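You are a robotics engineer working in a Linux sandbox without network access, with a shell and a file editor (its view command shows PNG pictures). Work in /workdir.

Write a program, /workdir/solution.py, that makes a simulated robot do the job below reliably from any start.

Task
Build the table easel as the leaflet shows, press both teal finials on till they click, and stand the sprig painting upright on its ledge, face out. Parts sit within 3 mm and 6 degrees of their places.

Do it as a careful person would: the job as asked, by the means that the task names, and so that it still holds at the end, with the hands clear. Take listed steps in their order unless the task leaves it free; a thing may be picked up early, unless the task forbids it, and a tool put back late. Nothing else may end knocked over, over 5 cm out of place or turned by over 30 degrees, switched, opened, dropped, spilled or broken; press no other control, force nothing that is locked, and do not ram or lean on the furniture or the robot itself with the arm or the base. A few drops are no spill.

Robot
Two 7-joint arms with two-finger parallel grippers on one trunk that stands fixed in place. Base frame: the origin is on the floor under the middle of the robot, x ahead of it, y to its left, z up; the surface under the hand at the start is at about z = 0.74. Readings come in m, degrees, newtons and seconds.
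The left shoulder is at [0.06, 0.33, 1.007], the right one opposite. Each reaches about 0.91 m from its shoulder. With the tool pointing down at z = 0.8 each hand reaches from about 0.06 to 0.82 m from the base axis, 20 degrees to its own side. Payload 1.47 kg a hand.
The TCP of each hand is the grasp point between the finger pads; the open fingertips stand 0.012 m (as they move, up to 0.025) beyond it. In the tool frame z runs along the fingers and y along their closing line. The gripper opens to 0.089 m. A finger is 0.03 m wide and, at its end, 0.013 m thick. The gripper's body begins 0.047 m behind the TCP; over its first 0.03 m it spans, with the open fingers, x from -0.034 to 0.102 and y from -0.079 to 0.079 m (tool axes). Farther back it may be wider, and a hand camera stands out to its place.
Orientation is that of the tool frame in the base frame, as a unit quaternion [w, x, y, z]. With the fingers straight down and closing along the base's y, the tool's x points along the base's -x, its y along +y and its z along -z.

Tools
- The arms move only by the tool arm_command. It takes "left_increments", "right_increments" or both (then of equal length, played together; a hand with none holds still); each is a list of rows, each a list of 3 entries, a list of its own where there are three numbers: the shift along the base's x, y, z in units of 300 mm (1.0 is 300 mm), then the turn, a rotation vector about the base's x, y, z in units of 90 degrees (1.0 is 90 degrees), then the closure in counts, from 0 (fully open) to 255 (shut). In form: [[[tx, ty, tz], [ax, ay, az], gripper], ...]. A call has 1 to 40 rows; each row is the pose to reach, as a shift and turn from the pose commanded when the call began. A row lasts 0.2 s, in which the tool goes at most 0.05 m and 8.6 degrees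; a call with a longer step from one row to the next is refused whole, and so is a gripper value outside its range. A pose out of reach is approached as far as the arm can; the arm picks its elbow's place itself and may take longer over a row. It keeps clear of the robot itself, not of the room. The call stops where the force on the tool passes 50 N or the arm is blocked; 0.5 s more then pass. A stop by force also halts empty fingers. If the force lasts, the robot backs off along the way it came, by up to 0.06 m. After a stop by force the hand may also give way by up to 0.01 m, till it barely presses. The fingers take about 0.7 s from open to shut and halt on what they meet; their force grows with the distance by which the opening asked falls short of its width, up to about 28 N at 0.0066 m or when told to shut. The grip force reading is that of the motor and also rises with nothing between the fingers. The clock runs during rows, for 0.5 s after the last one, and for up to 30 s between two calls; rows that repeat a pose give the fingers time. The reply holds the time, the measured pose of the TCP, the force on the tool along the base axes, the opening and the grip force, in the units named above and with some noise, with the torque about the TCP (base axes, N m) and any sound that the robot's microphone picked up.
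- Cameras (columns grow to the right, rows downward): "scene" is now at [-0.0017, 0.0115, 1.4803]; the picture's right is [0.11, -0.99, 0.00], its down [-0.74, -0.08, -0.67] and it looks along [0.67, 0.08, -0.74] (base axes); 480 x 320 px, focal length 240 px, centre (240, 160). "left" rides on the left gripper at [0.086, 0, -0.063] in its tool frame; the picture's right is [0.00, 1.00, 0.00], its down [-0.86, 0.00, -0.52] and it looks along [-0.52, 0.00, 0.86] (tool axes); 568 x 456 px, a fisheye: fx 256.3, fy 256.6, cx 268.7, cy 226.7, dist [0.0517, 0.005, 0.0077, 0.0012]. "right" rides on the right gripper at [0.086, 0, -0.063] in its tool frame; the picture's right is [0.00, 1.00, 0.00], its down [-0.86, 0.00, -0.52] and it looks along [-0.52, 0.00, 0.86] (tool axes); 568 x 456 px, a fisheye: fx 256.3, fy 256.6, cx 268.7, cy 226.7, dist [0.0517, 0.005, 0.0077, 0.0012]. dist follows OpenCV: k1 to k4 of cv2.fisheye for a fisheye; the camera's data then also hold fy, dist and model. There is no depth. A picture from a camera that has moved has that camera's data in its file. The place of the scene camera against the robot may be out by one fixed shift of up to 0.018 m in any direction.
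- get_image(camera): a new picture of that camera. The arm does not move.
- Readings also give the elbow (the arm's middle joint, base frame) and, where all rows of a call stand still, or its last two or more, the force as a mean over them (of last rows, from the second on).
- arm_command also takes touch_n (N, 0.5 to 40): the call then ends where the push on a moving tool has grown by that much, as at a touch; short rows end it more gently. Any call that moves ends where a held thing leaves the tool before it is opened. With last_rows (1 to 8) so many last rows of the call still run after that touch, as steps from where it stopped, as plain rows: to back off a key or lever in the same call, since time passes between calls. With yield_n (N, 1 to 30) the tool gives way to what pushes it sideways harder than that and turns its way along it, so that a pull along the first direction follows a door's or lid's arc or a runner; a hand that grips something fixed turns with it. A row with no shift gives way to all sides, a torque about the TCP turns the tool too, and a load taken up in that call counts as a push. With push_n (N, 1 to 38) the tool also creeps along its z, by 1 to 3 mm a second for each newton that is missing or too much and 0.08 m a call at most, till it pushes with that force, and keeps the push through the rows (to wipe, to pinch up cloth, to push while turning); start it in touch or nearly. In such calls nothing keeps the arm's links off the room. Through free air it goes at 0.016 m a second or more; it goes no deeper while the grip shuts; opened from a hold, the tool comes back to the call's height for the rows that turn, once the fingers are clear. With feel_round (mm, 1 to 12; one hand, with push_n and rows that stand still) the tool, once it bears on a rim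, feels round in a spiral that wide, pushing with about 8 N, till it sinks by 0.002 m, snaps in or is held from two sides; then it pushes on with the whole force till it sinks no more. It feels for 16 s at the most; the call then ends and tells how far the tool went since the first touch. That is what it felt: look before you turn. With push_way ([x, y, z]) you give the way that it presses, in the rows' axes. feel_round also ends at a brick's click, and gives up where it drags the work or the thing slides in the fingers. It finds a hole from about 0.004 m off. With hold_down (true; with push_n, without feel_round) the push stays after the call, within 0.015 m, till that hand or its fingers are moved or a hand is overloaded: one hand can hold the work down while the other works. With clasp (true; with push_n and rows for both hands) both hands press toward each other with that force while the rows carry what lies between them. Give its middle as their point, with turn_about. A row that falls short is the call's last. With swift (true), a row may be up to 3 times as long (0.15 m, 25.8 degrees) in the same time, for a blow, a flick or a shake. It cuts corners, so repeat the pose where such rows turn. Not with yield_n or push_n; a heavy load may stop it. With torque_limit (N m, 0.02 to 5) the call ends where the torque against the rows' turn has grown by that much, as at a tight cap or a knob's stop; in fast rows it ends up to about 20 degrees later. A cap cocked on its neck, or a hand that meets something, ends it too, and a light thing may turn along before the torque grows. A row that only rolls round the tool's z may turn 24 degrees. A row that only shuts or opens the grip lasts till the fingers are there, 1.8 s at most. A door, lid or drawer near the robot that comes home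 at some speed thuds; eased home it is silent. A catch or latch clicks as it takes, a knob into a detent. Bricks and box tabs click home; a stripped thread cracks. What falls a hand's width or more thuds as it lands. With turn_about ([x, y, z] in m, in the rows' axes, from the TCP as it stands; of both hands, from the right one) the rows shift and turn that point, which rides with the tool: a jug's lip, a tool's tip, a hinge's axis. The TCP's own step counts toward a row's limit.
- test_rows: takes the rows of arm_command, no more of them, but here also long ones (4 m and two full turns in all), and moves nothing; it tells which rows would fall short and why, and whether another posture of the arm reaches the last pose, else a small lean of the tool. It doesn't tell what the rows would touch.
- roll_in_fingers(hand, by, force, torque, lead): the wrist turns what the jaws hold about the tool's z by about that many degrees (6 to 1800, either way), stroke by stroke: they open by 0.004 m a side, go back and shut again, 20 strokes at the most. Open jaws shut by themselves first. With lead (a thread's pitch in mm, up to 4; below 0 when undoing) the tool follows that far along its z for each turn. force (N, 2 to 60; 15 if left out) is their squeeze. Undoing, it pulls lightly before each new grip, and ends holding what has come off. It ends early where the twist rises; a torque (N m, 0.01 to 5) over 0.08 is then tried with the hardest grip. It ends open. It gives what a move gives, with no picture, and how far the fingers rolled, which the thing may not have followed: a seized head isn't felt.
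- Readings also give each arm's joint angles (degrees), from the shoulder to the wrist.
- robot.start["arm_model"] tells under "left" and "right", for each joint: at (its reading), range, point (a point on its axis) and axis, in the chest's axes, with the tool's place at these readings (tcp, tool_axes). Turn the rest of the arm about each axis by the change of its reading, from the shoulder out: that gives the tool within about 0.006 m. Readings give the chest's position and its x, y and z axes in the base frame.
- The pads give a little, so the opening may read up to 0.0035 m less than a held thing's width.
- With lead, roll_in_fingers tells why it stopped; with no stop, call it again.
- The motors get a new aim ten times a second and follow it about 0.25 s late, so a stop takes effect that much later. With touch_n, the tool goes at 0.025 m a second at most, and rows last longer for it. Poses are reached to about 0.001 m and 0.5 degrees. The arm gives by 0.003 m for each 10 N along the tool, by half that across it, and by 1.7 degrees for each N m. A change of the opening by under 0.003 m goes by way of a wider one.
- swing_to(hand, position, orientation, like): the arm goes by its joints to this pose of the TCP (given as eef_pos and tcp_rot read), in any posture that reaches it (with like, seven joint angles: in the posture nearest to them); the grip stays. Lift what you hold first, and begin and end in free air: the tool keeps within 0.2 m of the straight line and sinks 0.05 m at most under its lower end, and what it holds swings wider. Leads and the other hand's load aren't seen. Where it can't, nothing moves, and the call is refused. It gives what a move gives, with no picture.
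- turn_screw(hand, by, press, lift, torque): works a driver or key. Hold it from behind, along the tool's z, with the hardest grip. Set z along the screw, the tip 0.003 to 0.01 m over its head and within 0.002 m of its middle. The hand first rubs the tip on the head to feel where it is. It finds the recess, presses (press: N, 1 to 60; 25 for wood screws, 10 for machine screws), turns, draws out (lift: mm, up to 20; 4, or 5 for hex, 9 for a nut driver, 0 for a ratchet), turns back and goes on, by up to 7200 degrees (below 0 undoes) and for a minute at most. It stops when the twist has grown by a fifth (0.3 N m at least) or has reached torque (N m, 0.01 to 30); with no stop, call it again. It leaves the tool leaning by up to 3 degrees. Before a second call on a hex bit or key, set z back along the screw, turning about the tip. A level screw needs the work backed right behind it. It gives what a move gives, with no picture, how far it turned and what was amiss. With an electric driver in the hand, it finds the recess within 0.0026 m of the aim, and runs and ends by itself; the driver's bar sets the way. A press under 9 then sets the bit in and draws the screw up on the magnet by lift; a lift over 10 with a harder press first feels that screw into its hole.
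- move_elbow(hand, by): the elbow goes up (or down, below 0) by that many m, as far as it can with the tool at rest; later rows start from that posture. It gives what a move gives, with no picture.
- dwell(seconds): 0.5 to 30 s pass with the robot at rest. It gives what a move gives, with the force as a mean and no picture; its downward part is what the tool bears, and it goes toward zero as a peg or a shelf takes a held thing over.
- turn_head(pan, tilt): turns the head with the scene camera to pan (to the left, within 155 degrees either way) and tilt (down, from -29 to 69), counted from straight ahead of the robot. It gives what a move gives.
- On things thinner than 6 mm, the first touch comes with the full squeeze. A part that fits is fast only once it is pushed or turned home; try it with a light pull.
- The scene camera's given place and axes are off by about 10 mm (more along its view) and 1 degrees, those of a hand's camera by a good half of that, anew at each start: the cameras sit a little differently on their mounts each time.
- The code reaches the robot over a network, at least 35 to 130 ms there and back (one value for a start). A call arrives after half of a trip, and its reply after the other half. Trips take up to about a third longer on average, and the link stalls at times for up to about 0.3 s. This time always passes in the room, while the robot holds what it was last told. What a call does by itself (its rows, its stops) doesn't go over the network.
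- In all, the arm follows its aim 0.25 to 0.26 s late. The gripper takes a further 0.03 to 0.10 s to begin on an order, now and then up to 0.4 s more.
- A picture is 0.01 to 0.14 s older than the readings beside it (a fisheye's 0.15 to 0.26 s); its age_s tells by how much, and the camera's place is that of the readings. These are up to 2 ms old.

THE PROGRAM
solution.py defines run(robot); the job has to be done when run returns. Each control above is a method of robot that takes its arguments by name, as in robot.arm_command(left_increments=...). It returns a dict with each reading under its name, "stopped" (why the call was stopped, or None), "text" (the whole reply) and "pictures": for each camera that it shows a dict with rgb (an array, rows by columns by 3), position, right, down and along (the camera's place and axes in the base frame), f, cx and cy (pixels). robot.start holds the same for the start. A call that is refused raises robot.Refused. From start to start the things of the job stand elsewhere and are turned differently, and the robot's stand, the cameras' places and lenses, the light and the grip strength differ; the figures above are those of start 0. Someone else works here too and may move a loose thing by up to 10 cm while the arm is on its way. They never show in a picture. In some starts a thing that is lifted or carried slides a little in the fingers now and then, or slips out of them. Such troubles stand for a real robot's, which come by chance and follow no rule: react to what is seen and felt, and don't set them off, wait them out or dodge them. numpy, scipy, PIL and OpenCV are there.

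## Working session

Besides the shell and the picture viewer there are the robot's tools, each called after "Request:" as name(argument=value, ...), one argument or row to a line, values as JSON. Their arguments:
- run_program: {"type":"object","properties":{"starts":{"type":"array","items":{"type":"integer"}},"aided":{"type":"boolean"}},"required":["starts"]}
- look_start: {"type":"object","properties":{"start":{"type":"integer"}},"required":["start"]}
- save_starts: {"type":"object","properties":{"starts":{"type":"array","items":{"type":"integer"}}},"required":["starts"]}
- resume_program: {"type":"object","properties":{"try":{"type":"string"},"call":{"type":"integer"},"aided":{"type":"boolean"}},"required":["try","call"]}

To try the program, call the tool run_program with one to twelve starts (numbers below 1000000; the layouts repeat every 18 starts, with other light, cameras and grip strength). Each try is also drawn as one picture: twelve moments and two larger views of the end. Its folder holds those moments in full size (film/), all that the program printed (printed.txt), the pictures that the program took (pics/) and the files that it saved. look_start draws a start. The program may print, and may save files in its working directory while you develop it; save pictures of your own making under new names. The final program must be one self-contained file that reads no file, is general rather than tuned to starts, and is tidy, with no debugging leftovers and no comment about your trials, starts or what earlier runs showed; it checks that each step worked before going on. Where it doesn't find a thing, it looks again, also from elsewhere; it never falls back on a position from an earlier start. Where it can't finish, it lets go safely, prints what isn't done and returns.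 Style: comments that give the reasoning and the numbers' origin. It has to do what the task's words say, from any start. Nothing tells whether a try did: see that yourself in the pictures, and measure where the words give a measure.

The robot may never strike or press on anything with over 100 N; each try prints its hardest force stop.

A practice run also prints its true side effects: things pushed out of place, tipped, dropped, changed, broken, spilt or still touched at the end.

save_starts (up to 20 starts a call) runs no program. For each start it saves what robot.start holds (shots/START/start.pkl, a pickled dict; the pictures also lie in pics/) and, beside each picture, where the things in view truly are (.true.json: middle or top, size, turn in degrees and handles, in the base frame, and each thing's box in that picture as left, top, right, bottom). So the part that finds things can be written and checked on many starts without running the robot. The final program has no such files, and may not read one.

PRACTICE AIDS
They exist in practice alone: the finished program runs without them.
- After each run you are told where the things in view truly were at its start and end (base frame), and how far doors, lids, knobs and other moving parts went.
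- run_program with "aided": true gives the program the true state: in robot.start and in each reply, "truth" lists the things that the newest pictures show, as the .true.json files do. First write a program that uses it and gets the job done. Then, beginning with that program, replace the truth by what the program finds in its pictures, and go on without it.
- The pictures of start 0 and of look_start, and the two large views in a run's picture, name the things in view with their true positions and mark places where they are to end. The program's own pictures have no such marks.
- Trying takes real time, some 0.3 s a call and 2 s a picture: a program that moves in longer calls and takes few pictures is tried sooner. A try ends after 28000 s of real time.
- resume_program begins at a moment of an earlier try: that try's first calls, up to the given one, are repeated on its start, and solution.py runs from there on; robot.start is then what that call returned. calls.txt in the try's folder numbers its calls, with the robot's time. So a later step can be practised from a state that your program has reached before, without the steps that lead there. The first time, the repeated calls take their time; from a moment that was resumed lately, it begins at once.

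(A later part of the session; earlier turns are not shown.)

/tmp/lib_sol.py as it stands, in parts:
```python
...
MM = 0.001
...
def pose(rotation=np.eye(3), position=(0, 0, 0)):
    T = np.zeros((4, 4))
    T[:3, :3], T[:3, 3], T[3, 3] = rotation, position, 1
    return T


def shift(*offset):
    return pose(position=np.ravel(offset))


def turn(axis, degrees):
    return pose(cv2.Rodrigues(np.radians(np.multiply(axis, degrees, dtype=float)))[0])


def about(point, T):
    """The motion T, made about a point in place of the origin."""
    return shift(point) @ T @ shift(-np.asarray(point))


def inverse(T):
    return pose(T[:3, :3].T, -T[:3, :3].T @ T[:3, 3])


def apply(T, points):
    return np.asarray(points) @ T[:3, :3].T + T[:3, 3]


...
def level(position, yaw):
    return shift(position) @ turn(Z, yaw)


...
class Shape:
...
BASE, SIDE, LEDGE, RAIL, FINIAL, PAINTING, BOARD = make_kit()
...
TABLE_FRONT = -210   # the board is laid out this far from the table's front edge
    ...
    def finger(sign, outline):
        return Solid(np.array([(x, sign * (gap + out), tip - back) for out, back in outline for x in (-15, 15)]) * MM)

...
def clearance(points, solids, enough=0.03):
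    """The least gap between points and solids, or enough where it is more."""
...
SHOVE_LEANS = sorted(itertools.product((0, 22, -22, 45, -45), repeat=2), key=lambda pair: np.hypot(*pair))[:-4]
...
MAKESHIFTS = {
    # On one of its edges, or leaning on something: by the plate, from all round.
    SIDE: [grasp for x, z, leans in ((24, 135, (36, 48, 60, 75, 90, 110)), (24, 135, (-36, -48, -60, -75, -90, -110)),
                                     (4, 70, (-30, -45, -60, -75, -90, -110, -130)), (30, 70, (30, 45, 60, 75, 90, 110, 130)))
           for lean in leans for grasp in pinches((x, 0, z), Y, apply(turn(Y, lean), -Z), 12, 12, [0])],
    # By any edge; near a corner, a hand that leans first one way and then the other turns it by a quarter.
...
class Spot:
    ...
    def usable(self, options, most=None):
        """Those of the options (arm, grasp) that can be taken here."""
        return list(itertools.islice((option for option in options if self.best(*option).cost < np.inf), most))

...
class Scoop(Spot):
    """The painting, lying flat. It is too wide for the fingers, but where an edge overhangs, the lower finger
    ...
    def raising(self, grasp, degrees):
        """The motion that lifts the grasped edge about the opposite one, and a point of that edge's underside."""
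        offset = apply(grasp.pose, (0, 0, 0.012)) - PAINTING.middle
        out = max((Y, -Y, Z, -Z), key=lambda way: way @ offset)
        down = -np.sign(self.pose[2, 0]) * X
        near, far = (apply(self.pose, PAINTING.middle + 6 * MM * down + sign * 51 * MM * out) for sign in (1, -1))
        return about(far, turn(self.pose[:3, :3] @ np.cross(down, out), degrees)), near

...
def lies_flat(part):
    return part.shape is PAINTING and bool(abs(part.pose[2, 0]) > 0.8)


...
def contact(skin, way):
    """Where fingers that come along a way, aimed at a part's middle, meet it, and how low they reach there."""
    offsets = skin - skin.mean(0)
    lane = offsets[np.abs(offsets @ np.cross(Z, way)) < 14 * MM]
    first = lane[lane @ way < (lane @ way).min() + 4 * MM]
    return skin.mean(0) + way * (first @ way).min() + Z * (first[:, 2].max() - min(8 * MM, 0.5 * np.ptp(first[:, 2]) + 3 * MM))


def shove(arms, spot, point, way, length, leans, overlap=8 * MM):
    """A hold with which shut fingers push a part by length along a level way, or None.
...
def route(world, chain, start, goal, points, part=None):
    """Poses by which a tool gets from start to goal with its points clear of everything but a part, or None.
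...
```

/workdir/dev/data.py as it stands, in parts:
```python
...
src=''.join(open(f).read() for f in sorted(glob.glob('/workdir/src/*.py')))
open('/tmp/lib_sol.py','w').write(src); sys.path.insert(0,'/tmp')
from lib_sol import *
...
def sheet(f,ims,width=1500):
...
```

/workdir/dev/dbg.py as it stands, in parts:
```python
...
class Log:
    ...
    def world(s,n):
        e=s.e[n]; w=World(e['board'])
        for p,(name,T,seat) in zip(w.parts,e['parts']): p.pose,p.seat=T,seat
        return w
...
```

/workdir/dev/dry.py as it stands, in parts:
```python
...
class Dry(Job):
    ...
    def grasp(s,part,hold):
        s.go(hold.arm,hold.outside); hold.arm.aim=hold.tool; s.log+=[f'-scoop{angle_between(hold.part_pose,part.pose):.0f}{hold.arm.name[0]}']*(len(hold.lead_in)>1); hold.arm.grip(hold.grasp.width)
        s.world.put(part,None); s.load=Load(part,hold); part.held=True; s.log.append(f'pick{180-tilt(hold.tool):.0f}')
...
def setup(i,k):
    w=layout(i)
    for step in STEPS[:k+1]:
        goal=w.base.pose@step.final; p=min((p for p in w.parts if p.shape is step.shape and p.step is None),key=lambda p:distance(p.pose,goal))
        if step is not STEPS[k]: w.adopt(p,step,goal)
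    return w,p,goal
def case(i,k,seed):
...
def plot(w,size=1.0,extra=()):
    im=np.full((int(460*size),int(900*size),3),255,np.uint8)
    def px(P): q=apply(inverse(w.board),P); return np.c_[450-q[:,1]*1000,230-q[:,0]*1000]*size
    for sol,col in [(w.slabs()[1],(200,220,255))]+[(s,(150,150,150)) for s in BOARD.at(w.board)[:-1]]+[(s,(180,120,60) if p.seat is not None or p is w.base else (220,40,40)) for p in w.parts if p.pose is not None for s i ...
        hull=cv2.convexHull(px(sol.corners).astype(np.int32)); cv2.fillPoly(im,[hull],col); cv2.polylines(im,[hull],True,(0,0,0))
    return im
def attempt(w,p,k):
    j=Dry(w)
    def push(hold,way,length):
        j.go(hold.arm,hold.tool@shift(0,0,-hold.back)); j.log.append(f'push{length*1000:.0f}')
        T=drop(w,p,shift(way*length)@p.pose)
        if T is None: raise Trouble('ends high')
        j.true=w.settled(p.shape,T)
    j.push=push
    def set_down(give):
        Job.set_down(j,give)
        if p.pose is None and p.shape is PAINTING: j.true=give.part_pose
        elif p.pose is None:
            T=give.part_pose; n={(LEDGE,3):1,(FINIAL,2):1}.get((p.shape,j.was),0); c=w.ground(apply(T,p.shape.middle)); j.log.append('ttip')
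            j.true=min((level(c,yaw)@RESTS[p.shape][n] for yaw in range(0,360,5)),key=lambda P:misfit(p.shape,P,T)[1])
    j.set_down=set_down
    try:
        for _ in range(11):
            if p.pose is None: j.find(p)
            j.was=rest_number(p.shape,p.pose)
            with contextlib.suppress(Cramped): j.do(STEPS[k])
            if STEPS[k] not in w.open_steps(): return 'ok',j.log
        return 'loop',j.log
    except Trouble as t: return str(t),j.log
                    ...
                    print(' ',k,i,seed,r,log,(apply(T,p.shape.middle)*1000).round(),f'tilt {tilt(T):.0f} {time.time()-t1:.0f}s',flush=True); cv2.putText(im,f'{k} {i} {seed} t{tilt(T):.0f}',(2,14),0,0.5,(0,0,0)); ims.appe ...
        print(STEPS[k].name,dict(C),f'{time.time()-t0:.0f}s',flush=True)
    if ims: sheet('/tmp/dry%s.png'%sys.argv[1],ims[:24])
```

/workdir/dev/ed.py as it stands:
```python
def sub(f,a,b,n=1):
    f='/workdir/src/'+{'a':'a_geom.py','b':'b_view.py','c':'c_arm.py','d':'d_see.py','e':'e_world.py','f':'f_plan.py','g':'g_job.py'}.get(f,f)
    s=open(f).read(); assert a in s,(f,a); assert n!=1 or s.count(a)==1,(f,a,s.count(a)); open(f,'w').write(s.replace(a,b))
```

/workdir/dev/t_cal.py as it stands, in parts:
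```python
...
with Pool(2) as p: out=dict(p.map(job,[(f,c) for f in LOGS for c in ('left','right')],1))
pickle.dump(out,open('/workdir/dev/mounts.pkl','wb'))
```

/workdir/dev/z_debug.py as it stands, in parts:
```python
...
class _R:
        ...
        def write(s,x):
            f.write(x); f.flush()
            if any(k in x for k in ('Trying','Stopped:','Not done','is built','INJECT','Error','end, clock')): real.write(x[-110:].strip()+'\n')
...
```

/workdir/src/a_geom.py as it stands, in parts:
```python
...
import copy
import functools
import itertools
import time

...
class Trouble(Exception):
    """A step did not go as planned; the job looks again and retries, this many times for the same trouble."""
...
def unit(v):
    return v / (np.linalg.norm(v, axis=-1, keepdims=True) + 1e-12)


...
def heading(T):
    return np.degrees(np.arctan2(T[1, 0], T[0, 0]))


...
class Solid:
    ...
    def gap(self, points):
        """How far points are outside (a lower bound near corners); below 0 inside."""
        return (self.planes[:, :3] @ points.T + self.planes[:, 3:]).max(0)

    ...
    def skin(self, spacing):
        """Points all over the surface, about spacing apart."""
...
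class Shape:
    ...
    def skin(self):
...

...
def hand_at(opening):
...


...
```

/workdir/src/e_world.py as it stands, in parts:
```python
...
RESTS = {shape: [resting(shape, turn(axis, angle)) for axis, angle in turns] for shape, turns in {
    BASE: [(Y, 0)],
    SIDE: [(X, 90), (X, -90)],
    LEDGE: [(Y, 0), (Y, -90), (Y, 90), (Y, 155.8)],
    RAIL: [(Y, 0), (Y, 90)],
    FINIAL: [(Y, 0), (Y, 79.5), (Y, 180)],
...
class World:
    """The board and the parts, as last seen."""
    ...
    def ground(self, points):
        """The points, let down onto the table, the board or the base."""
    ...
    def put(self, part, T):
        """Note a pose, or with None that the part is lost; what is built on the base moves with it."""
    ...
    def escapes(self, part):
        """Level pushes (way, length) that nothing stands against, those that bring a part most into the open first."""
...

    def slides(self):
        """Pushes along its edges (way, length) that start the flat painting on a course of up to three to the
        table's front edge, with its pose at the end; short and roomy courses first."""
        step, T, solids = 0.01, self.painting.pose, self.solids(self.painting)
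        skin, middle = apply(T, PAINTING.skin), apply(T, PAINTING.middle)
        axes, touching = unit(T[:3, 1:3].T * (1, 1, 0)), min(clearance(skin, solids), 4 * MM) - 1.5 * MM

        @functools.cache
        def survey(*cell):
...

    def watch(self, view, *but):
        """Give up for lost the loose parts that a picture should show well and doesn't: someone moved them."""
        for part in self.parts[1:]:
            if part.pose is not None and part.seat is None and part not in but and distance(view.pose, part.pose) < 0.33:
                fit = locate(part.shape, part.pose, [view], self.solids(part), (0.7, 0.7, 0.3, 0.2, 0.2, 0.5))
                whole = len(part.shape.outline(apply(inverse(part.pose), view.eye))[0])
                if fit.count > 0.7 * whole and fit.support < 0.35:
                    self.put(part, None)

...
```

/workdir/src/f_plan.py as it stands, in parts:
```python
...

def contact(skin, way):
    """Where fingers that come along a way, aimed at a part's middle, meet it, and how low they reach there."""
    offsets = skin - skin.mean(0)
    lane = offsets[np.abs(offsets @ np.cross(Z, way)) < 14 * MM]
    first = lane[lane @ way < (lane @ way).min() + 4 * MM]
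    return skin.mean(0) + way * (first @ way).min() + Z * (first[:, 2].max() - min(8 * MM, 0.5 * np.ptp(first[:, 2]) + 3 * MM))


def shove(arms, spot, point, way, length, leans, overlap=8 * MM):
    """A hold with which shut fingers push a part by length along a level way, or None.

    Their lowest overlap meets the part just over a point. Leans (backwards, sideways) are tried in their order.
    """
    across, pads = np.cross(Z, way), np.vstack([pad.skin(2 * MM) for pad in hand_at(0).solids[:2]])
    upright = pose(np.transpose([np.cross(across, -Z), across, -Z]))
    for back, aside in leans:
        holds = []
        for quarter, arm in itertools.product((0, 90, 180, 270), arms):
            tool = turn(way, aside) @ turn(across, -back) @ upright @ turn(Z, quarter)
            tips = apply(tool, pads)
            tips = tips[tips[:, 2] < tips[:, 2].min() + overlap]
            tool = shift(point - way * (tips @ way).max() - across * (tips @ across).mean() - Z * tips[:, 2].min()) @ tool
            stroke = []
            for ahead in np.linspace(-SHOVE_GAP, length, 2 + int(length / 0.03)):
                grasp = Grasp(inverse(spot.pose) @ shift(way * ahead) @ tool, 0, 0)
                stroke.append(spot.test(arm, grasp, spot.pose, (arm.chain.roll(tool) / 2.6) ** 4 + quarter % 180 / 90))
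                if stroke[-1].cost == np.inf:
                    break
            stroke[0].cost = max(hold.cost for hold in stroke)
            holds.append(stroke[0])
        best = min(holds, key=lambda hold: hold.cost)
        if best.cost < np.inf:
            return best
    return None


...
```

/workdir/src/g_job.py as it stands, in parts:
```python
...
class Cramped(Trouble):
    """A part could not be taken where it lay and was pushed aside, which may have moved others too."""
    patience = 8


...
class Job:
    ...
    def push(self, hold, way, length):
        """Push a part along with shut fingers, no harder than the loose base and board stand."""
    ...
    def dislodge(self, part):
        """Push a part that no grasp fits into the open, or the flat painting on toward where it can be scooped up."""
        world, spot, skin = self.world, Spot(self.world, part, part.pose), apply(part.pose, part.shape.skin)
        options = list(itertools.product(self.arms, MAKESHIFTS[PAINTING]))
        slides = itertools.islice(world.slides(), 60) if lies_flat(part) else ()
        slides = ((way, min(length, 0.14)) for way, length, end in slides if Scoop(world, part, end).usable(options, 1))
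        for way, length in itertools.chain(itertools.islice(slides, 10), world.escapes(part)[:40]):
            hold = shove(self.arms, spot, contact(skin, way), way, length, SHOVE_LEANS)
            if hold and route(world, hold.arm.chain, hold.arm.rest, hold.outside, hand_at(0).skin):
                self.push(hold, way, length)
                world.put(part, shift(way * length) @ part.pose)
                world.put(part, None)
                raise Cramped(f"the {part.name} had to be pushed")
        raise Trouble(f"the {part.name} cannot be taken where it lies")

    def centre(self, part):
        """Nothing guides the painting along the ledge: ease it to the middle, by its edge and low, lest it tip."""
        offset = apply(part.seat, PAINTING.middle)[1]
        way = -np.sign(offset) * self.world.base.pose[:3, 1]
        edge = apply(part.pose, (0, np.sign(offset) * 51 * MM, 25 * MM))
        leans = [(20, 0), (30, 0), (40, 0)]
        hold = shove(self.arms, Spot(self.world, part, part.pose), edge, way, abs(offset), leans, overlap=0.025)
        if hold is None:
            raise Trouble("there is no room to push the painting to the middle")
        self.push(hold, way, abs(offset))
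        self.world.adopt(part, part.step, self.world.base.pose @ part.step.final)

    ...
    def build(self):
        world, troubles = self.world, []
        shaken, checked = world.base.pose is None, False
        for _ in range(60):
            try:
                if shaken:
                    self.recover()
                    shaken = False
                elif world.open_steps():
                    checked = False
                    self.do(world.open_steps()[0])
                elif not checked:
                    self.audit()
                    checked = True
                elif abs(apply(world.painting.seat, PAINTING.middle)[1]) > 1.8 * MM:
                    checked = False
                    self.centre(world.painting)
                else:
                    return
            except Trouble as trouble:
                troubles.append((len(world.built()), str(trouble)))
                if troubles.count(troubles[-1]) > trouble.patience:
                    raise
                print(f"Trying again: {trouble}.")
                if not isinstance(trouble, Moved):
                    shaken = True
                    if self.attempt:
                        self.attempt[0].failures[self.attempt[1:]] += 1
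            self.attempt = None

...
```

```bash
cd /workdir; python3 - <<'E'
import sys; sys.path.insert(0,'dev')
from ed import sub
sub('g','''        self.part, self.arm, self.width, self.pose = part, hold.arm, hold.grasp.width, inverse(hold.grasp.pose)
        self.mishaps = 0
''','''        self.part, self.arm, self.width, self.mishaps = part, hold.arm, hold.grasp.width, 0
        # While it is raised, a scooped edge slides some way down the sloping finger.
        self.pose = shift(0, 0, 0.014 * bool(hold.lead_in[1:])) @ inverse(hold.grasp.pose)
''')
E
cat > /tmp/d2.py <<'E'
import sys; sys.path.insert(0,'/workdir/dev')
from dry import *
ims=[]
for i in eval(sys.argv[1]):
    t0=time.time(); w,p=case(i,6,int(sys.argv[2])); T=p.pose; im=plot(w,0.4); r=attempt(w,p,6)
    print(i,'base',(w.base.pose[:2,3]*1000).round(),'at',(apply(inverse(w.board)@T,PAINTING.middle)*1000).round(),'up' if T[2,0]<0 else 'down',r[0],' '.join(r[1]),f'{time.time()-t0:.0f}s',flush=True)
    if r[0]!='ok':
        cv2.putText(im,str(i),(2,14),0,0.5,(0,0,0)); ims+=[im,plot(w,0.4)]
if ims: sheet(f'/tmp/d2_{eval(sys.argv[1])[0]}.png',ims)
E
rm -f /tmp/d2_*.png; (timeout 570 python3 /tmp/d2.py "range(0,18,2)" 0 > /tmp/o1.txt 2>&1 & timeout 570 python3 /tmp/d2.py "range(1,18,2)" 0 > /tmp/o2.txt 2>&1; wait); cat /tmp/o1.txt /tmp/o2.txt; python3 -c "
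import cv2,glob,numpy as np
I=[cv2.imread(f) for f in glob.glob('/tmp/d2_*.png')]; w=max(i.shape[1] for i in I); cv2.imwrite('/tmp/p.png',np.vstack([np.pad(i,((0,0),(0,w-i.shape[1]),(0,0))) for i in I]))"
```

```text
Traceback (most recent call last):
  File "/tmp/d2.py", line 2, in <module>
    from dry import *
  File "/workdir/dev/dry.py", line 4, in <module>
    SH={'easel side':SIDE,'easel ledge':LEDGE,'easel top rail':RAIL,'sprig painting':PAINTING,'teal finial':FINIAL,'easel base':BASE}
                     ^^^^
NameError: name 'SIDE' is not defined
1 base [532. 100.] at [  28. -302.   20.] up ok push140 push80 -scoop55l pick60 put45 pick45 put45 pick0 put6 25s
3 base [532. -50.] at [  33. -199.   15.] down loop push70 push30 push30 push30 push30 push30 push30 push30 push30 push30 push30 44s
5 base [532.   0.] at [  20. -174.   16.] up loop push90 push140 push30 push30 push10 push10 push140 push140 push40 push140 push140 300s
7 base [532. 150.] at [ -14. -172.   21.] down the painting cannot be taken where it lies push10 push10 push140 104s
9 base [482.   0.] at [   1. -136.   16.] down loop push90 push30 push30 push30 push30 push30 push30 push30 push30 push30 push30 43s
11 base [432. 100.] at [  56. -279.   27.] down ok -scoop55r pick15 put0 pick45 put45 pick45 put45 pick0 put6 34sTraceback (most recent call last):
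  File "<string>", line 3, in <module>
    I=[cv2.imread(f) for f in glob.glob('/tmp/d2_*.png')]; w=max(i.shape[1] for i in I); cv2.imwrite('/tmp/p.png',np.vstack([np.pad(i,((0,0),(0,w-i.shape[1]),(0,0))) for i in I]))
                                                             ~~~^^^^^^^^^^^^^^^^^^^^^^^
ValueError: max() iterable argument is empty
```

View /tmp/p.png

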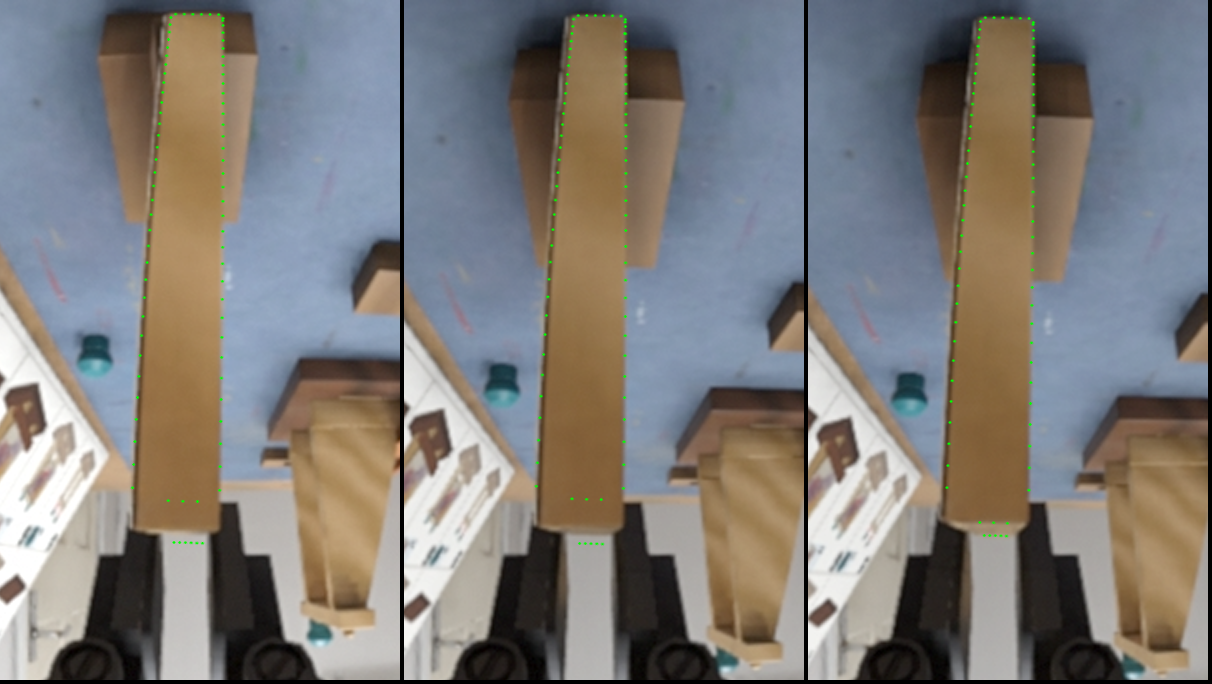

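```bash
cd /workdir; python3 - <<'E'
s=open('dev/data.py').read()
s=s.replace("open('/tmp/lib_sol.py','w').write(src); sys.path.insert(0,'/tmp')","open(f'/tmp/lib_sol{os.getpid()}','w').write(src); os.replace(f'/tmp/lib_sol{os.getpid()}','/tmp/lib_sol.py'); sys.path.insert(0,'/tmp')")
open('dev/data.py','w').write(s)
E
cat > /tmp/m1.py <<'E'
import sys; sys.path.insert(0,'/workdir/dev')
from dry import *
for i in eval(sys.argv[1]):
    w,p,goal=setup(i,6); j=Dry(w); options=list(itertools.product(j.arms,MAKESHIFTS[PAINTING])); print('base',(w.base.pose[:2,3]*1000).round())
    for yaw,inside in ((0,20),(0,28),(20,24),(-20,24),(45,24)):
        row=''; t0=time.time()
        for y in np.arange(0.45,-0.46,-0.05):
            T=level(apply(w.table,(-0.21+inside*MM,y,0.003)),yaw)@turn(Y,-90)@shift(-PAINTING.middle)
            u=Scoop(w,p,T).usable(options,1); row+=u[0][0].name[0] if u else '.'
        print('  ',yaw,inside,row,f'{time.time()-t0:.0f}s',flush=True)
E
(timeout 570 python3 /tmp/m1.py "[4,9]" > /tmp/o1.txt 2>&1 & timeout 570 python3 /tmp/m1.py "[5,7,0]" > /tmp/o2.txt 2>&1; wait); cat /tmp/o1.txt /tmp/o2.txt
```

```text
base [432. -50.]
   0 20 ................... 61s
   0 28 ................... 39s
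   20 24 ..lllll........rrrr 32s
   -20 24 ll..........llr.... 35s
   45 24 ....l.ll...lr....rr 30s
base [482.   0.]
   0 20 ll..llllllllrll..rr 21s
   0 28 ................... 38s
   20 24 ..lllll....r...rrrr 21s
   -20 24 llll...l....llllr.. 23s
   45 24 ll..l.ll...ll.r..rr 31s
base [532.   0.]
   0 20 lllllllllllllllrrrr 12s
   0 28 ................... 38s
   20 24 .llllll....rlrrrrrr 24s
   -20 24 llllllll....lllllr. 17s
   45 24 lllll.ll...ll.lrrrr 26s
base [532. 150.]
   0 20 llllllllllllllllllr 7s
   0 28 ................... 36s
   20 24 lll.lll....lllrlrrr 22s
   -20 24 llllllll....lllllll 14s
   45 24 lllll.ll...ll.llllr 23s
base [582. 100.]
   0 20 llllllllllllllllllr 7s
   0 28 ................... 35s
   20 24 ll.llll....lllllrrr 17s
   -20 24 lllllllr....lllllll 14s
   45 24 lllll.ll...ll.lllll 22s
```

```bash
cd /workdir; python3 - <<'E'
import sys; sys.path.insert(0,'dev')
from ed import sub
sub('f','''        near, far = (apply(self.pose, PAINTING.middle + 6 * MM * down + sign * 51 * MM * out) for sign in (1, -1))
        return about(far, turn(self.pose[:3, :3] @ np.cross(down, out), degrees)), near

    def poses(self, grasp):
        return [self.raising(grasp, degrees)[0] @ self.pose for degrees in (35, 45, 55)]
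''','''        axis = np.cross(down, out)
        under = PAINTING.middle + 6 * MM * down + axis * (axis @ offset)
        near, far = (apply(self.pose, under + sign * 51 * MM * out) for sign in (1, -1))
        return about(far, turn(self.pose[:3, :3] @ axis, degrees)), near

    def poses(self, grasp):
        overhangs = clearance(self.raising(grasp, 0)[1] - [0.01 * Z], self.solids + self.slabs) > 5 * MM
        return [self.raising(grasp, degrees)[0] @ self.pose for degrees in (35, 45, 55) if overhangs]
''')
sub('e','''            inside = x - TABLE_FRONT * MM   # at 20 to 30 mm a finger fits under it, and it is still safe from falling''','''            inside = x - TABLE_FRONT * MM   # at 13 to 23 mm a finger fits under it, and it is still safe from falling''')
sub('e',"inside < 0.019 or abs(y) > 0.37 else 1 + 400 * (0.015 - room)), inside < 0.03","inside < 0.013 or abs(y) > 0.43 else 1 + 400 * (0.015 - room)), inside < 0.023")
E
rm -f /tmp/d2_*.png /tmp/p.png; (timeout 570 python3 /tmp/d2.py "range(0,18,2)" 0 > /tmp/o1.txt 2>&1 & timeout 570 python3 /tmp/d2.py "range(1,18,2)" 0 > /tmp/o2.txt 2>&1; wait); cat /tmp/o1.txt /tmp/o2.txt; cat > /tmp/cat.py <<'E'
import cv2,glob,numpy as np,sys
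I=[cv2.imread(f) for f in glob.glob(sys.argv[1])]; w=max(i.shape[1] for i in I); cv2.imwrite('/tmp/p.png',np.vstack([np.pad(i,((0,0),(0,w-i.shape[1]),(0,0))) for i in I]))
E
python3 /tmp/cat.py '/tmp/d2_*.png'
```

```text
0 base [582. 100.] at [ -21. -146.   17.] up ok push140 push30 -scoop55r pick42 put0 pick45 put45 pick45 put45 pick0 put6 42s
2 base [482. 150.] at [ 104. -183.    6.] up loop push30 push30 push140 push140 push140 push140 push140 push20 -scoop55l pick47 put25 pick45 put45 pick45 put45 54s
4 base [432. -50.] at [ -16. -163.   20.] down loop push90 push30 push30 push30 push30 push30 push30 push30 push30 push30 push30 18s
6 base [482. 100.] at [ -52. -160.   19.] down loop push20 push140 push30 push140 push140 push140 push30 push140 push100 push10 push10 84s
8 base [432. 100.] at [  37. -221.   23.] down loop push90 push30 push30 push30 push30 push30 push30 push30 push30 push30 push30 45s
10 base [532.  50.] at [ -15. -208.   21.] down ok push140 push50 -scoop35r pick58 put0 pick45 put45 pick0 put6 23s
12 base [482.  50.] at [  96. -268.   26.] down ok -scoop55r pick14 put0 pick0 put6 9s
14 base [582.   0.] at [ -14. -263.   14.] down ok push70 push140 push30 -scoop55l pick47 put25 pick0 put6 19s
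16 base [532.   0.] at [  16. -220.   25.] up ok push140 push110 -scoop55r pick45 put25 pick45 put45 pick45 put45 pick0 put6 38s
1 base [532. 100.] at [  28. -302.   20.] up ok push140 push90 -scoop55r pick37 put0 pick45 put45 pick0 put6 25s
3 base [532. -50.] at [  33. -199.   15.] down loop push70 push30 push30 push30 push30 push30 push30 push30 push30 push30 push30 37s
5 base [532.   0.] at [  20. -174.   16.] up loop push90 push140 push30 push30 push30 push30 push30 push30 push30 push30 push30 221s
7 base [532. 150.] at [ -14. -172.   21.] down ok push140 push40 -scoop55r pick42 put0 pick0 put6 29s
9 base [482.   0.] at [   1. -136.   16.] down loop push90 push30 push30 push30 push30 push30 push30 push30 push30 push30 push30 24s
11 base [432. 100.] at [  56. -279.   27.] down ok -scoop55r pick15 put0 pick45 put45 pick45 put45 pick0 put6 30s
13 base [482. 100.] at [ -29. -208.   22.] up ok push130 push140 push30 -scoop55l pick59 put45 pick45 put45 pick0 put6 44s
15 base [482. 150.] at [ -21. -317.    6.] down ok push140 push40 -scoop55r pick47 put25 pick0 put6 12s
17 base [532. 150.] at [  75. -180.    6.] down loop push30 push30 push30 push30 push30 push30 push30 push30 push30 push30 push30 28s
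```

View /tmp/p.png

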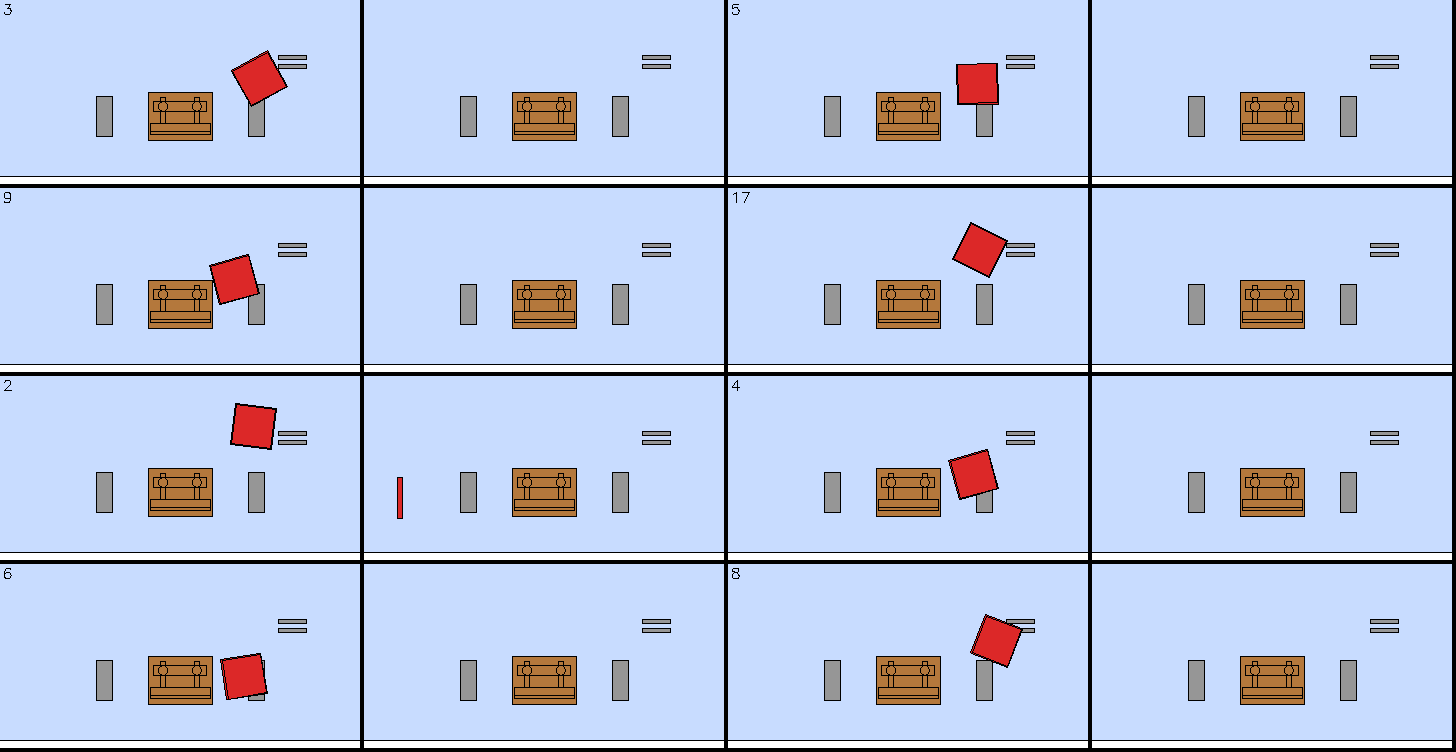

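```bash
cd /workdir; sed -n 1,27p src/a_geom.py; python3 - <<'E'
import sys,re; sys.path.insert(0,'dev')
from ed import sub
s=open('src/e_world.py').read()
a=s.index('    def slides(self):'); b=s.index('    def watch(self')
s=s[:a]+'''    def slides(self, can_push):
        """Courses of pushes that take the flat painting to the table's front edge, short and roomy ones first.

        Each is given as its first push (way, length, and the normal of the edge that is pushed) and the pose at
        its end. A pad that is flush with an edge keeps its hold when it pushes up to 27 degrees aslant.
        """
        step, T, solids = 0.01, self.painting.pose, self.solids(self.painting)
        middle, ahead = self.ground(apply(T, PAINTING.middle)), unit(T[:3, 1] * (1, 1, 0))
        axes, flat = np.array([ahead, np.cross(Z, ahead)]), level(middle, heading(T @ turn(Z, 90))) @ RESTS[PAINTING][1]
        column = np.vstack([apply(shift(0, 0, z) @ flat, PAINTING.skin) for z in (0.002, 0.03)])
        ridden = [solid for solid in solids if solid.gap(column).min() < -4 * MM]   # it can slide on over these
        others = [solid for solid in solids if solid not in ridden]
        touching = min(clearance(column, others), 4 * MM) - 1.5 * MM

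        @functools.cache
        def survey(*cell):
            offset = step * np.array(cell) @ axes
            x, y, _ = apply(inverse(self.table), middle + offset)
            inside = x - TABLE_FRONT * MM   # at 13 to 23 mm a finger fits under it, and it is still safe from falling
            room = clearance(column + offset, others, 0.015)
            barred = room < touching or not 0.013 < inside < 0.33 or abs(y) > 0.4
            return np.inf if barred else 1 + 400 * (0.015 - room), clearance(column + offset, ridden) < 0, inside < 0.023

        queue, costs = [(0, (0, 0), None)], {}
        while queue:
            cost, origin, first = heapq.heappop(queue)
            if cost > costs.get(origin, np.inf):
                continue
            if first and survey(*origin)[2]:
                yield (unit(first[0] @ axes), step * np.hypot(*first[0]) * first[1], first[2] @ axes,
                       shift(step * np.array(origin) @ axes) @ shift(0, 0, self.table[2, 3] - 3 * MM - middle[2]) @ flat)
                continue
            for (i, j), slant in itertools.product(((1, 0), (-1, 0), (0, 1), (0, -1)), (0, 1, -1)):
                way = (2 * i - slant * j, 2 * j + slant * i) if slant else (i, j)
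                fingers = middle + (step * np.array(origin) - 0.072 / (1 + abs(slant)) * np.array(way)) @ axes
                if not (clearance(fingers + np.outer((0.01, 0.04), Z), others) > 0.018 if first
                        else can_push(unit(way @ axes), 0.02, (i, j) @ axes)):
                    continue
                total, cell, riding = cost + 15 + 10 * abs(slant), origin, survey(*origin)[1]
                for count in itertools.count(1):
                    cell, rode = (cell[0] + way[0], cell[1] + way[1]), riding
                    effort, riding, _ = survey(*cell)
                    total += effort * (1 + 1.5 * abs(slant))
                    if total == np.inf or riding and not rode:
                        break
                    if total < costs.get(cell, np.inf):
                        costs[cell] = total
                        heapq.heappush(queue, (total, cell, first or (way, count, (i, j))))

'''+s[b:]
open('src/e_world.py','w').write(s)
sub('a','import functools\n','import functools\nimport heapq\n')
sub('f','''def shove(arms, spot, point, way, length, leans, overlap=8 * MM):
    """A hold with which shut fingers push a part by length along a level way, or None.

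    Their lowest overlap meets the part just over a point. Leans (backwards, sideways) are tried in their order.
    """
    across, pads = np.cross(Z, way), np.vstack''','''def shove(arms, spot, point, way, length, facing, leans, overlap=8 * MM):
    """A hold with which shut fingers that face one level way push a part by length along another, or None.

    Their lowest overlap meets the part just over a point. Leans (backwards, sideways) are tried in their order.
    """
    across, pads = np.cross(Z, facing), np.vstack''')
sub('f','tool = turn(way, aside) @ turn(across, -back)','tool = turn(facing, aside) @ turn(across, -back)')
sub('f','''            tool = shift(point - way * (tips @ way).max() - across * (tips @ across).mean() - Z * tips[:, 2].min()) @ tool
''','''            front = facing * (tips @ facing).max() + across * (tips @ across).mean() + Z * tips[:, 2].min()
            tool = shift(point - front) @ tool
''')
sub('f','''def contact(skin, way):
    """Where fingers that come along a way, aimed at a part's middle, meet it, and how low they reach there."""
    offsets = skin - skin.mean(0)
    lane = offsets[np.abs(offsets @ np.cross(Z, way)) < 14 * MM]
    first = lane[lane @ way < (lane @ way).min() + 4 * MM]
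    return skin.mean(0) + way * (first @ way).min() + Z * (first[:, 2].max() - min(8 * MM, 0.5 * np.ptp(first[:, 2]) + 3 * MM))
''','''def contact(skin, way, facing):
    """Where fingers that come along a way, aimed at a part's middle, meet it, and how low they reach there."""
    offsets = skin - skin.mean(0)
    lane = offsets[np.abs(offsets @ np.cross(Z, way)) < 14 * MM]
    reach = (lane @ facing).min()
    heights = lane[lane @ facing < reach + 4 * MM, 2]
    return skin.mean(0) + way * reach / (way @ facing) + Z * (heights.max() - min(8 * MM, np.ptp(heights) / 2 + 3 * MM))
''')
s=open('src/g_job.py').read()
a=s.index('        options = list(itertools.product(self.arms, MAKESHIFTS[PAINTING]))'); b=s.index('        raise Trouble(f"the {part.name} cannot be taken where it lies")')
s=s[:a]+'''
        def pusher(way, length, facing):
            hold = shove(self.arms, spot, contact(skin, way, facing), way, length, facing, SHOVE_LEANS)
            return hold and route(world, hold.arm.chain, hold.arm.rest, hold.outside, hand_at(0).skin) and hold

        def pushes():
            options = list(itertools.product(self.arms, MAKESHIFTS[PAINTING]))
            for way, length, facing, end in world.slides(pusher) if lies_flat(part) else ():
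                if Scoop(world, part, end).usable(options, 1):
                    yield from ((way, min(length, most), facing) for most in (0.2, 0.1, 0.05, 0.02))
            yield from ((way, length, way) for way, length in world.escapes(part)[:40])

        for way, length, facing in pushes():
            hold = pusher(way, length, facing)
            if hold:
                self.push(hold, way, length)
                world.put(part, shift(way * length) @ part.pose)
                world.put(part, None)
                raise Cramped(f"the {part.name} had to be pushed")
'''+s[b:]
s=s.replace("edge, way, abs(offset), leans, overlap","edge, way, abs(offset), way, leans, overlap").replace("    patience = 8\n","    patience = 14\n").replace("for _ in range(60):","for _ in range(90):")
open('src/g_job.py','w').write(s)
sub('../dev/dry.py','for _ in range(11):','for _ in range(16):')
E
rm -f /tmp/d2_*.png /tmp/p.png; (timeout 570 python3 /tmp/d2.py "range(0,18,2)" 0 > /tmp/o1.txt 2>&1 & timeout 570 python3 /tmp/d2.py "range(1,18,2)" 0 > /tmp/o2.txt 2>&1; wait); cat /tmp/o1.txt /tmp/o2.txt | cut -c1-200
```

```text
"""Build the table easel of the leaflet and stand the painting on it.

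The hand cameras first calibrate their own mounts and map the table. Each part is then found by
fitting its edges to pictures, picked, measured again in the fingers, aligned with its slot or pegs
and lowered by touch. After every move the program looks at what is really there and does the first
step of the leaflet that is still open, so a part that was moved, slid or fell is simply taken anew.

Lengths are in metres and angles in degrees unless a name or comment says otherwise. A pose is a
4 x 4 matrix. The sizes of the kit and of the gripper were measured in calibrated hand pictures.
"""
import collections
import contextlib
import copy
import functools
import itertools
import time

import cv2
import numpy as np
from scipy.optimize import least_squares
from scipy.spatial import ConvexHull, KDTree
from scipy.spatial.transform import Rotation

MM = 0.001
X, Y, Z = np.eye(3)


0 base [582. 100.] at [ -21. -146.   17.] up ok push170 -scoop55r pick42 put0 pick45 put45 pick45 put45 pick0 put6 41s
2 base [482. 150.] at [ 104. -183.    6.] up ok push112 push200 push150 push200 push100 -scoop55l pick47 put25 pick45 put45 pick45 put45 pick0 put6 131s
4 base [432. -50.] at [ -16. -163.   20.] down loop push50 push120 push89 push10 push10 push10 push10 push10 push10 push10 push10 push10 push10 push10 push10 push10 179s
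1 base [532. 100.] at [  28. -302.   20.] up ok push200 push30 -scoop55r pick37 put0 pick45 put45 pick0 put6 27s
3 base [532. -50.] at [  33. -199.   15.] down ok push50 push50 push150 -scoop35r pick61 put12 pick0 put6 39s
5 base [532.   0.] at [  20. -174.   16.] up ok push50 push160 -scoop55l pick58 put45 pick45 put45 pick0 put6 40s
7 base [532. 150.] at [ -14. -172.   21.] down ok push180 -scoop55r pick42 put0 pick0 put6 44s
9 base [482.   0.] at [   1. -136.   16.] down loop push100 push100 push10 push10 push10 push10 push10 push10 push10 push10 push10 push10 push10 push10 push10 push10 192s
11 base [432. 100.] at [  56. -279.   27.] down ok -scoop55r pick15 put0 pick45 put45 pick45 put45 pick0 put6 35s
13 base [482. 100.] at [ -29. -208.   22.] up ok push160 -scoop55l pick59 put45 pick45 put45 pick0 put6 51s
15 base [482. 150.] at [ -21. -317.    6.] down ok push180 -scoop55r pick47 put25 pick0 put6 16s
```

```bash
cd /workdir; cat > /tmp/d3.py <<'E'
import sys; sys.path.insert(0,'/workdir/dev')
import dry
from dry import *
i=int(sys.argv[1]); w,p=case(i,6,int(sys.argv[2])); ims=[]; n=[0]
_s=World.slides
def slides(self,can):
    n[0]+=1
    if n[0]>int(sys.argv[3]): raise Trouble('enough')
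    im=plot(w,0.4); ims.append(im); t0=time.time(); log=[]
    def can2(way,l,f):
        r=can(way,l,f); log.append(f"{np.degrees(np.arctan2(way[1],way[0])):.0f}{'+' if r else '-'}"); return r
    for k,r in enumerate(_s(self,can2)):
        if k==0: print(n[0],(apply(inverse(w.board)@p.pose,PAINTING.middle)*1000).round(),' '.join(log),f'{time.time()-t0:.0f}s')
        last=(k,r[0],r[1],(apply(inverse(w.board)@r[3],PAINTING.middle)*1000).round())
        try: yield r
        except GeneratorExit: print('    ->',*last,f'{time.time()-t0:.0f}s',flush=True); raise
World.slides=slides
print(attempt(w,p,6)); sheet(f'/tmp/d2_{i}.png',ims)
E
rm -f /tmp/d2_*.png; (timeout 400 python3 /tmp/d3.py 9 0 4 > /tmp/o1.txt 2>&1; timeout 170 python3 /tmp/d3.py 6 0 4 >> /tmp/o1.txt 2>&1) & timeout 570 python3 /tmp/d3.py 4 0 5 > /tmp/o2.txt 2>&1; wait; cat /tmp/o1.txt /tmp/o2.txt | cut -c1-200; python3 /tmp/cat.py '/tmp/d2_*.png'
```

```text
1 [   1. -136.   16.] 106+ 132+ 79+ -74- -48- -101- -164+ -138+ 169+ 16+ 42+ -11+ 5s
    -> 0 [-0.96 -0.27  0.  ] 0.2 [-192. -190.    3.] 37s
2 [ -96. -162.   19.] 106+ 132+ 79+ -74+ -48+ -101- -164+ -138+ 169+ 16+ 42+ -11+ 3s
    -> 0 [-0.96 -0.27  0.  ] 0.1 [-192. -189.    3.] 6s
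3 [-192. -190.    1.] 104+ 131+ 78+ -76+ -49+ -102+ -166+ -139+ 168- 14+ 41+ -12+ 3s
    -> 0 [ 0.25 -0.97  0.  ] 0.01 [-189. -199.    3.] 5s
4 [-189. -199.    2.] 104+ 131+ 78+ -76+ -49+ -102+ -166- -139+ 168- 14+ 41+ -12+ 5s
    -> 0 [-0.25  0.97  0.  ] 0.01 [-192. -190.    3.] 6s
('enough', ['push100', 'push100', 'push10', 'push10'])
1 [ -52. -160.   19.] 99+ 126+ 73+ -81- -54+ -107- -171+ -144+ 163+ 9+ 36+ -17+ 22s
    -> 0 [-0.99 -0.16  0.  ] 0.14 [-190. -182.    3.] 26s
2 [-190. -182.    1.] 98+ 125+ 71+ -82+ -55+ -109+ -172- -145+ 161+ 8+ 35+ -19+ 8s
    -> 0 [ 0.14 -0.99  0.  ] 0.01 [-189. -192.    3.] 10s
3 [-189. -192.    2.] 98+ 125+ 71+ -82+ -55+ -109+ -172+ -145+ 161+ 8+ 35+ -19+ 11s
    -> 0 [ 0.14 -0.99  0.  ] 0.01 [-187. -202.    3.] 12s
4 [-187. -202.    2.] 98+ 125+ 71+ -82+ -55+ -109+ -172+ -145+ 161+ 8+ 35+ -19+ 10s
    -> 0 [-0.14  0.99  0.  ] 0.01 [-189. -192.    3.] 11s
('enough', ['push140', 'push10', 'push10', 'push10'])
1 [ -16. -163.   20.] 106+ 133+ 80+ -74+ -47+ -100+ -164+ -137+ 170+ 16+ 43+ -10+ 5s
    -> 0 [-0.96 -0.28  0.  ] 0.18 [-189. -213.    3.] 10s
3 [-125. -281.    6.] 106+ 132+ 79+ -74+ -48- -101- -164+ -138+ 169+ 16+ 42+ -11+ 5s
    -> 1 [-0.74 -0.67  0.  ] 0.08944271909999159 [-191. -341.    3.] 10s
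4 [-191. -342.    2.] 106+ 132+ 79+ -74+ -48+ -101+ -164+ -138+ 169+ 16+ 42+ -11+ 5s
    -> 0 [ 0.27 -0.96  0.  ] 0.01 [-188. -351.    3.] 7s
5 [-188. -351.    2.] 106+ 132+ 79+ -74+ -48+ -101+ -164+ -138+ 169+ 16+ 42+ -11+ 5s
    -> 0 [-0.27  0.96  0.  ] 0.01 [-191. -342.    3.] 7s
('enough', ['push50', 'push120', 'push89', 'push10', 'push10'])
```

View /tmp/p.png

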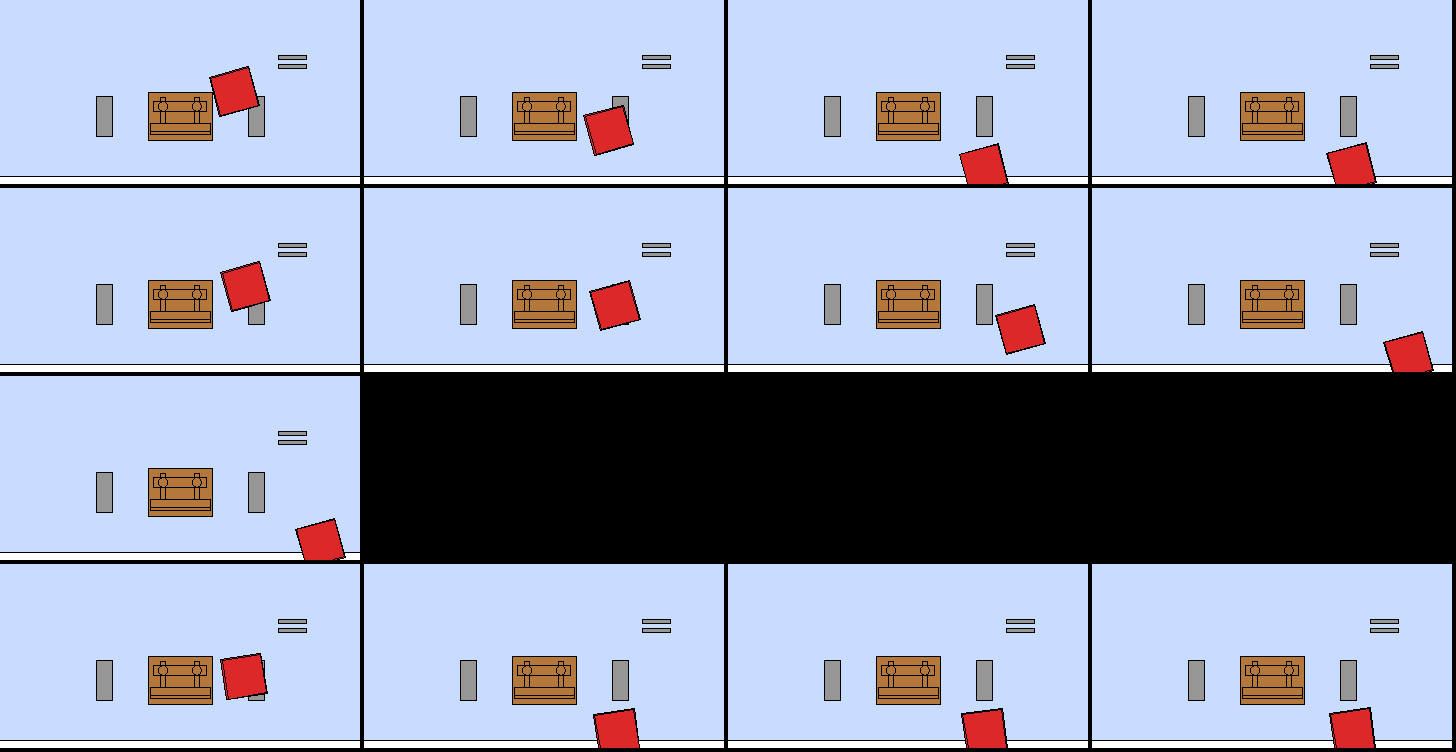

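```bash
cd /workdir; python3 - <<'E'
import sys,re; sys.path.insert(0,'dev')
from ed import sub
sub('e','''                yield (unit(first[0] @ axes), step * np.hypot(*first[0]) * first[1], first[2] @ axes,
                       shift(step * np.array(origin) @ axes) @ shift(0, 0, self.table[2, 3] - 3 * MM - middle[2]) @ flat)
''','''                yield (unit(first[0] @ axes), step * np.hypot(*first[0]) * first[1], first[2] @ axes,
                       ramp @ shift(step * np.array(origin) @ axes) @ flat)
''')
sub('e','''        touching = min(clearance(column, others), 4 * MM) - 1.5 * MM
''','''        touching = min(clearance(column, others), 4 * MM) - 1.5 * MM
        brink = apply(self.table, (TABLE_FRONT * MM, 0, -6 * MM))   # there it slopes from the board down to the table
        ramp = about(brink, turn(self.table[:3, 1], -7)) @ shift(0, 0, brink[2] - middle[2])
''')
E
rm -f /tmp/d2_*.png /tmp/p.png; (timeout 570 python3 /tmp/d2.py "[4,6,8,10,12,14,16]" 0 > /tmp/o1.txt 2>&1 & timeout 570 python3 /tmp/d2.py "[9,17,1,3,5,13]" 0 > /tmp/o2.txt 2>&1; wait); cat /tmp/o1.txt /tmp/o2.txt | cut -c1-200
```

```text
4 base [432. -50.] at [ -16. -163.   20.] down ok push10 push190 -scoop35r pick57 put0 pick45 put45 pick0 put6 45s
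6 base [482. 100.] at [ -52. -160.   19.] down loop push50 push30 push100 push20 push120 push10 push10 push10 push10 push10 push10 push10 push10 push10 push10 push10 240s
8 base [432. 100.] at [  37. -221.   23.] down ok push120 push200 -scoop55l pick46 put25 pick0 put6 44s
10 base [532.  50.] at [ -15. -208.   21.] down ok push190 -scoop35r pick58 put0 pick45 put45 pick0 put6 32s
12 base [482.  50.] at [  96. -268.   26.] down ok -scoop55r pick14 put0 pick0 put6 6s
14 base [582.   0.] at [ -14. -263.   14.] down ok push70 push170 -scoop55l pick47 put25 pick0 put6 16s
16 base [532.   0.] at [  16. -220.   25.] up ok push200 push50 -scoop55r pick45 put25 pick45 put45 pick45 put45 pick0 put6 34s
9 base [482.   0.] at [   1. -136.   16.] down ok push45 push50 push120 -scoop35r pick57 put0 pick45 put45 pick0 put6 82s
17 base [532. 150.] at [  75. -180.    6.] down ok push10 push50 push200 push179 push200 push110 -scoop35l pick62 put12 pick0 put6 127s
1 base [532. 100.] at [  28. -302.   20.] up ok push200 push30 -scoop55r pick37 put0 pick45 put45 pick0 put6 26s
3 base [532. -50.] at [  33. -199.   15.] down ok push50 push50 push150 -scoop35r pick61 put12 pick0 put6 38s
5 base [532.   0.] at [  20. -174.   16.] up ok push50 push160 -scoop55l pick58 put45 pick45 put45 pick0 put6 39s
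13 base [482. 100.] at [ -29. -208.   22.] up ok push160 -scoop55l pick59 put45 pick45 put45 pick0 put6 36s
```

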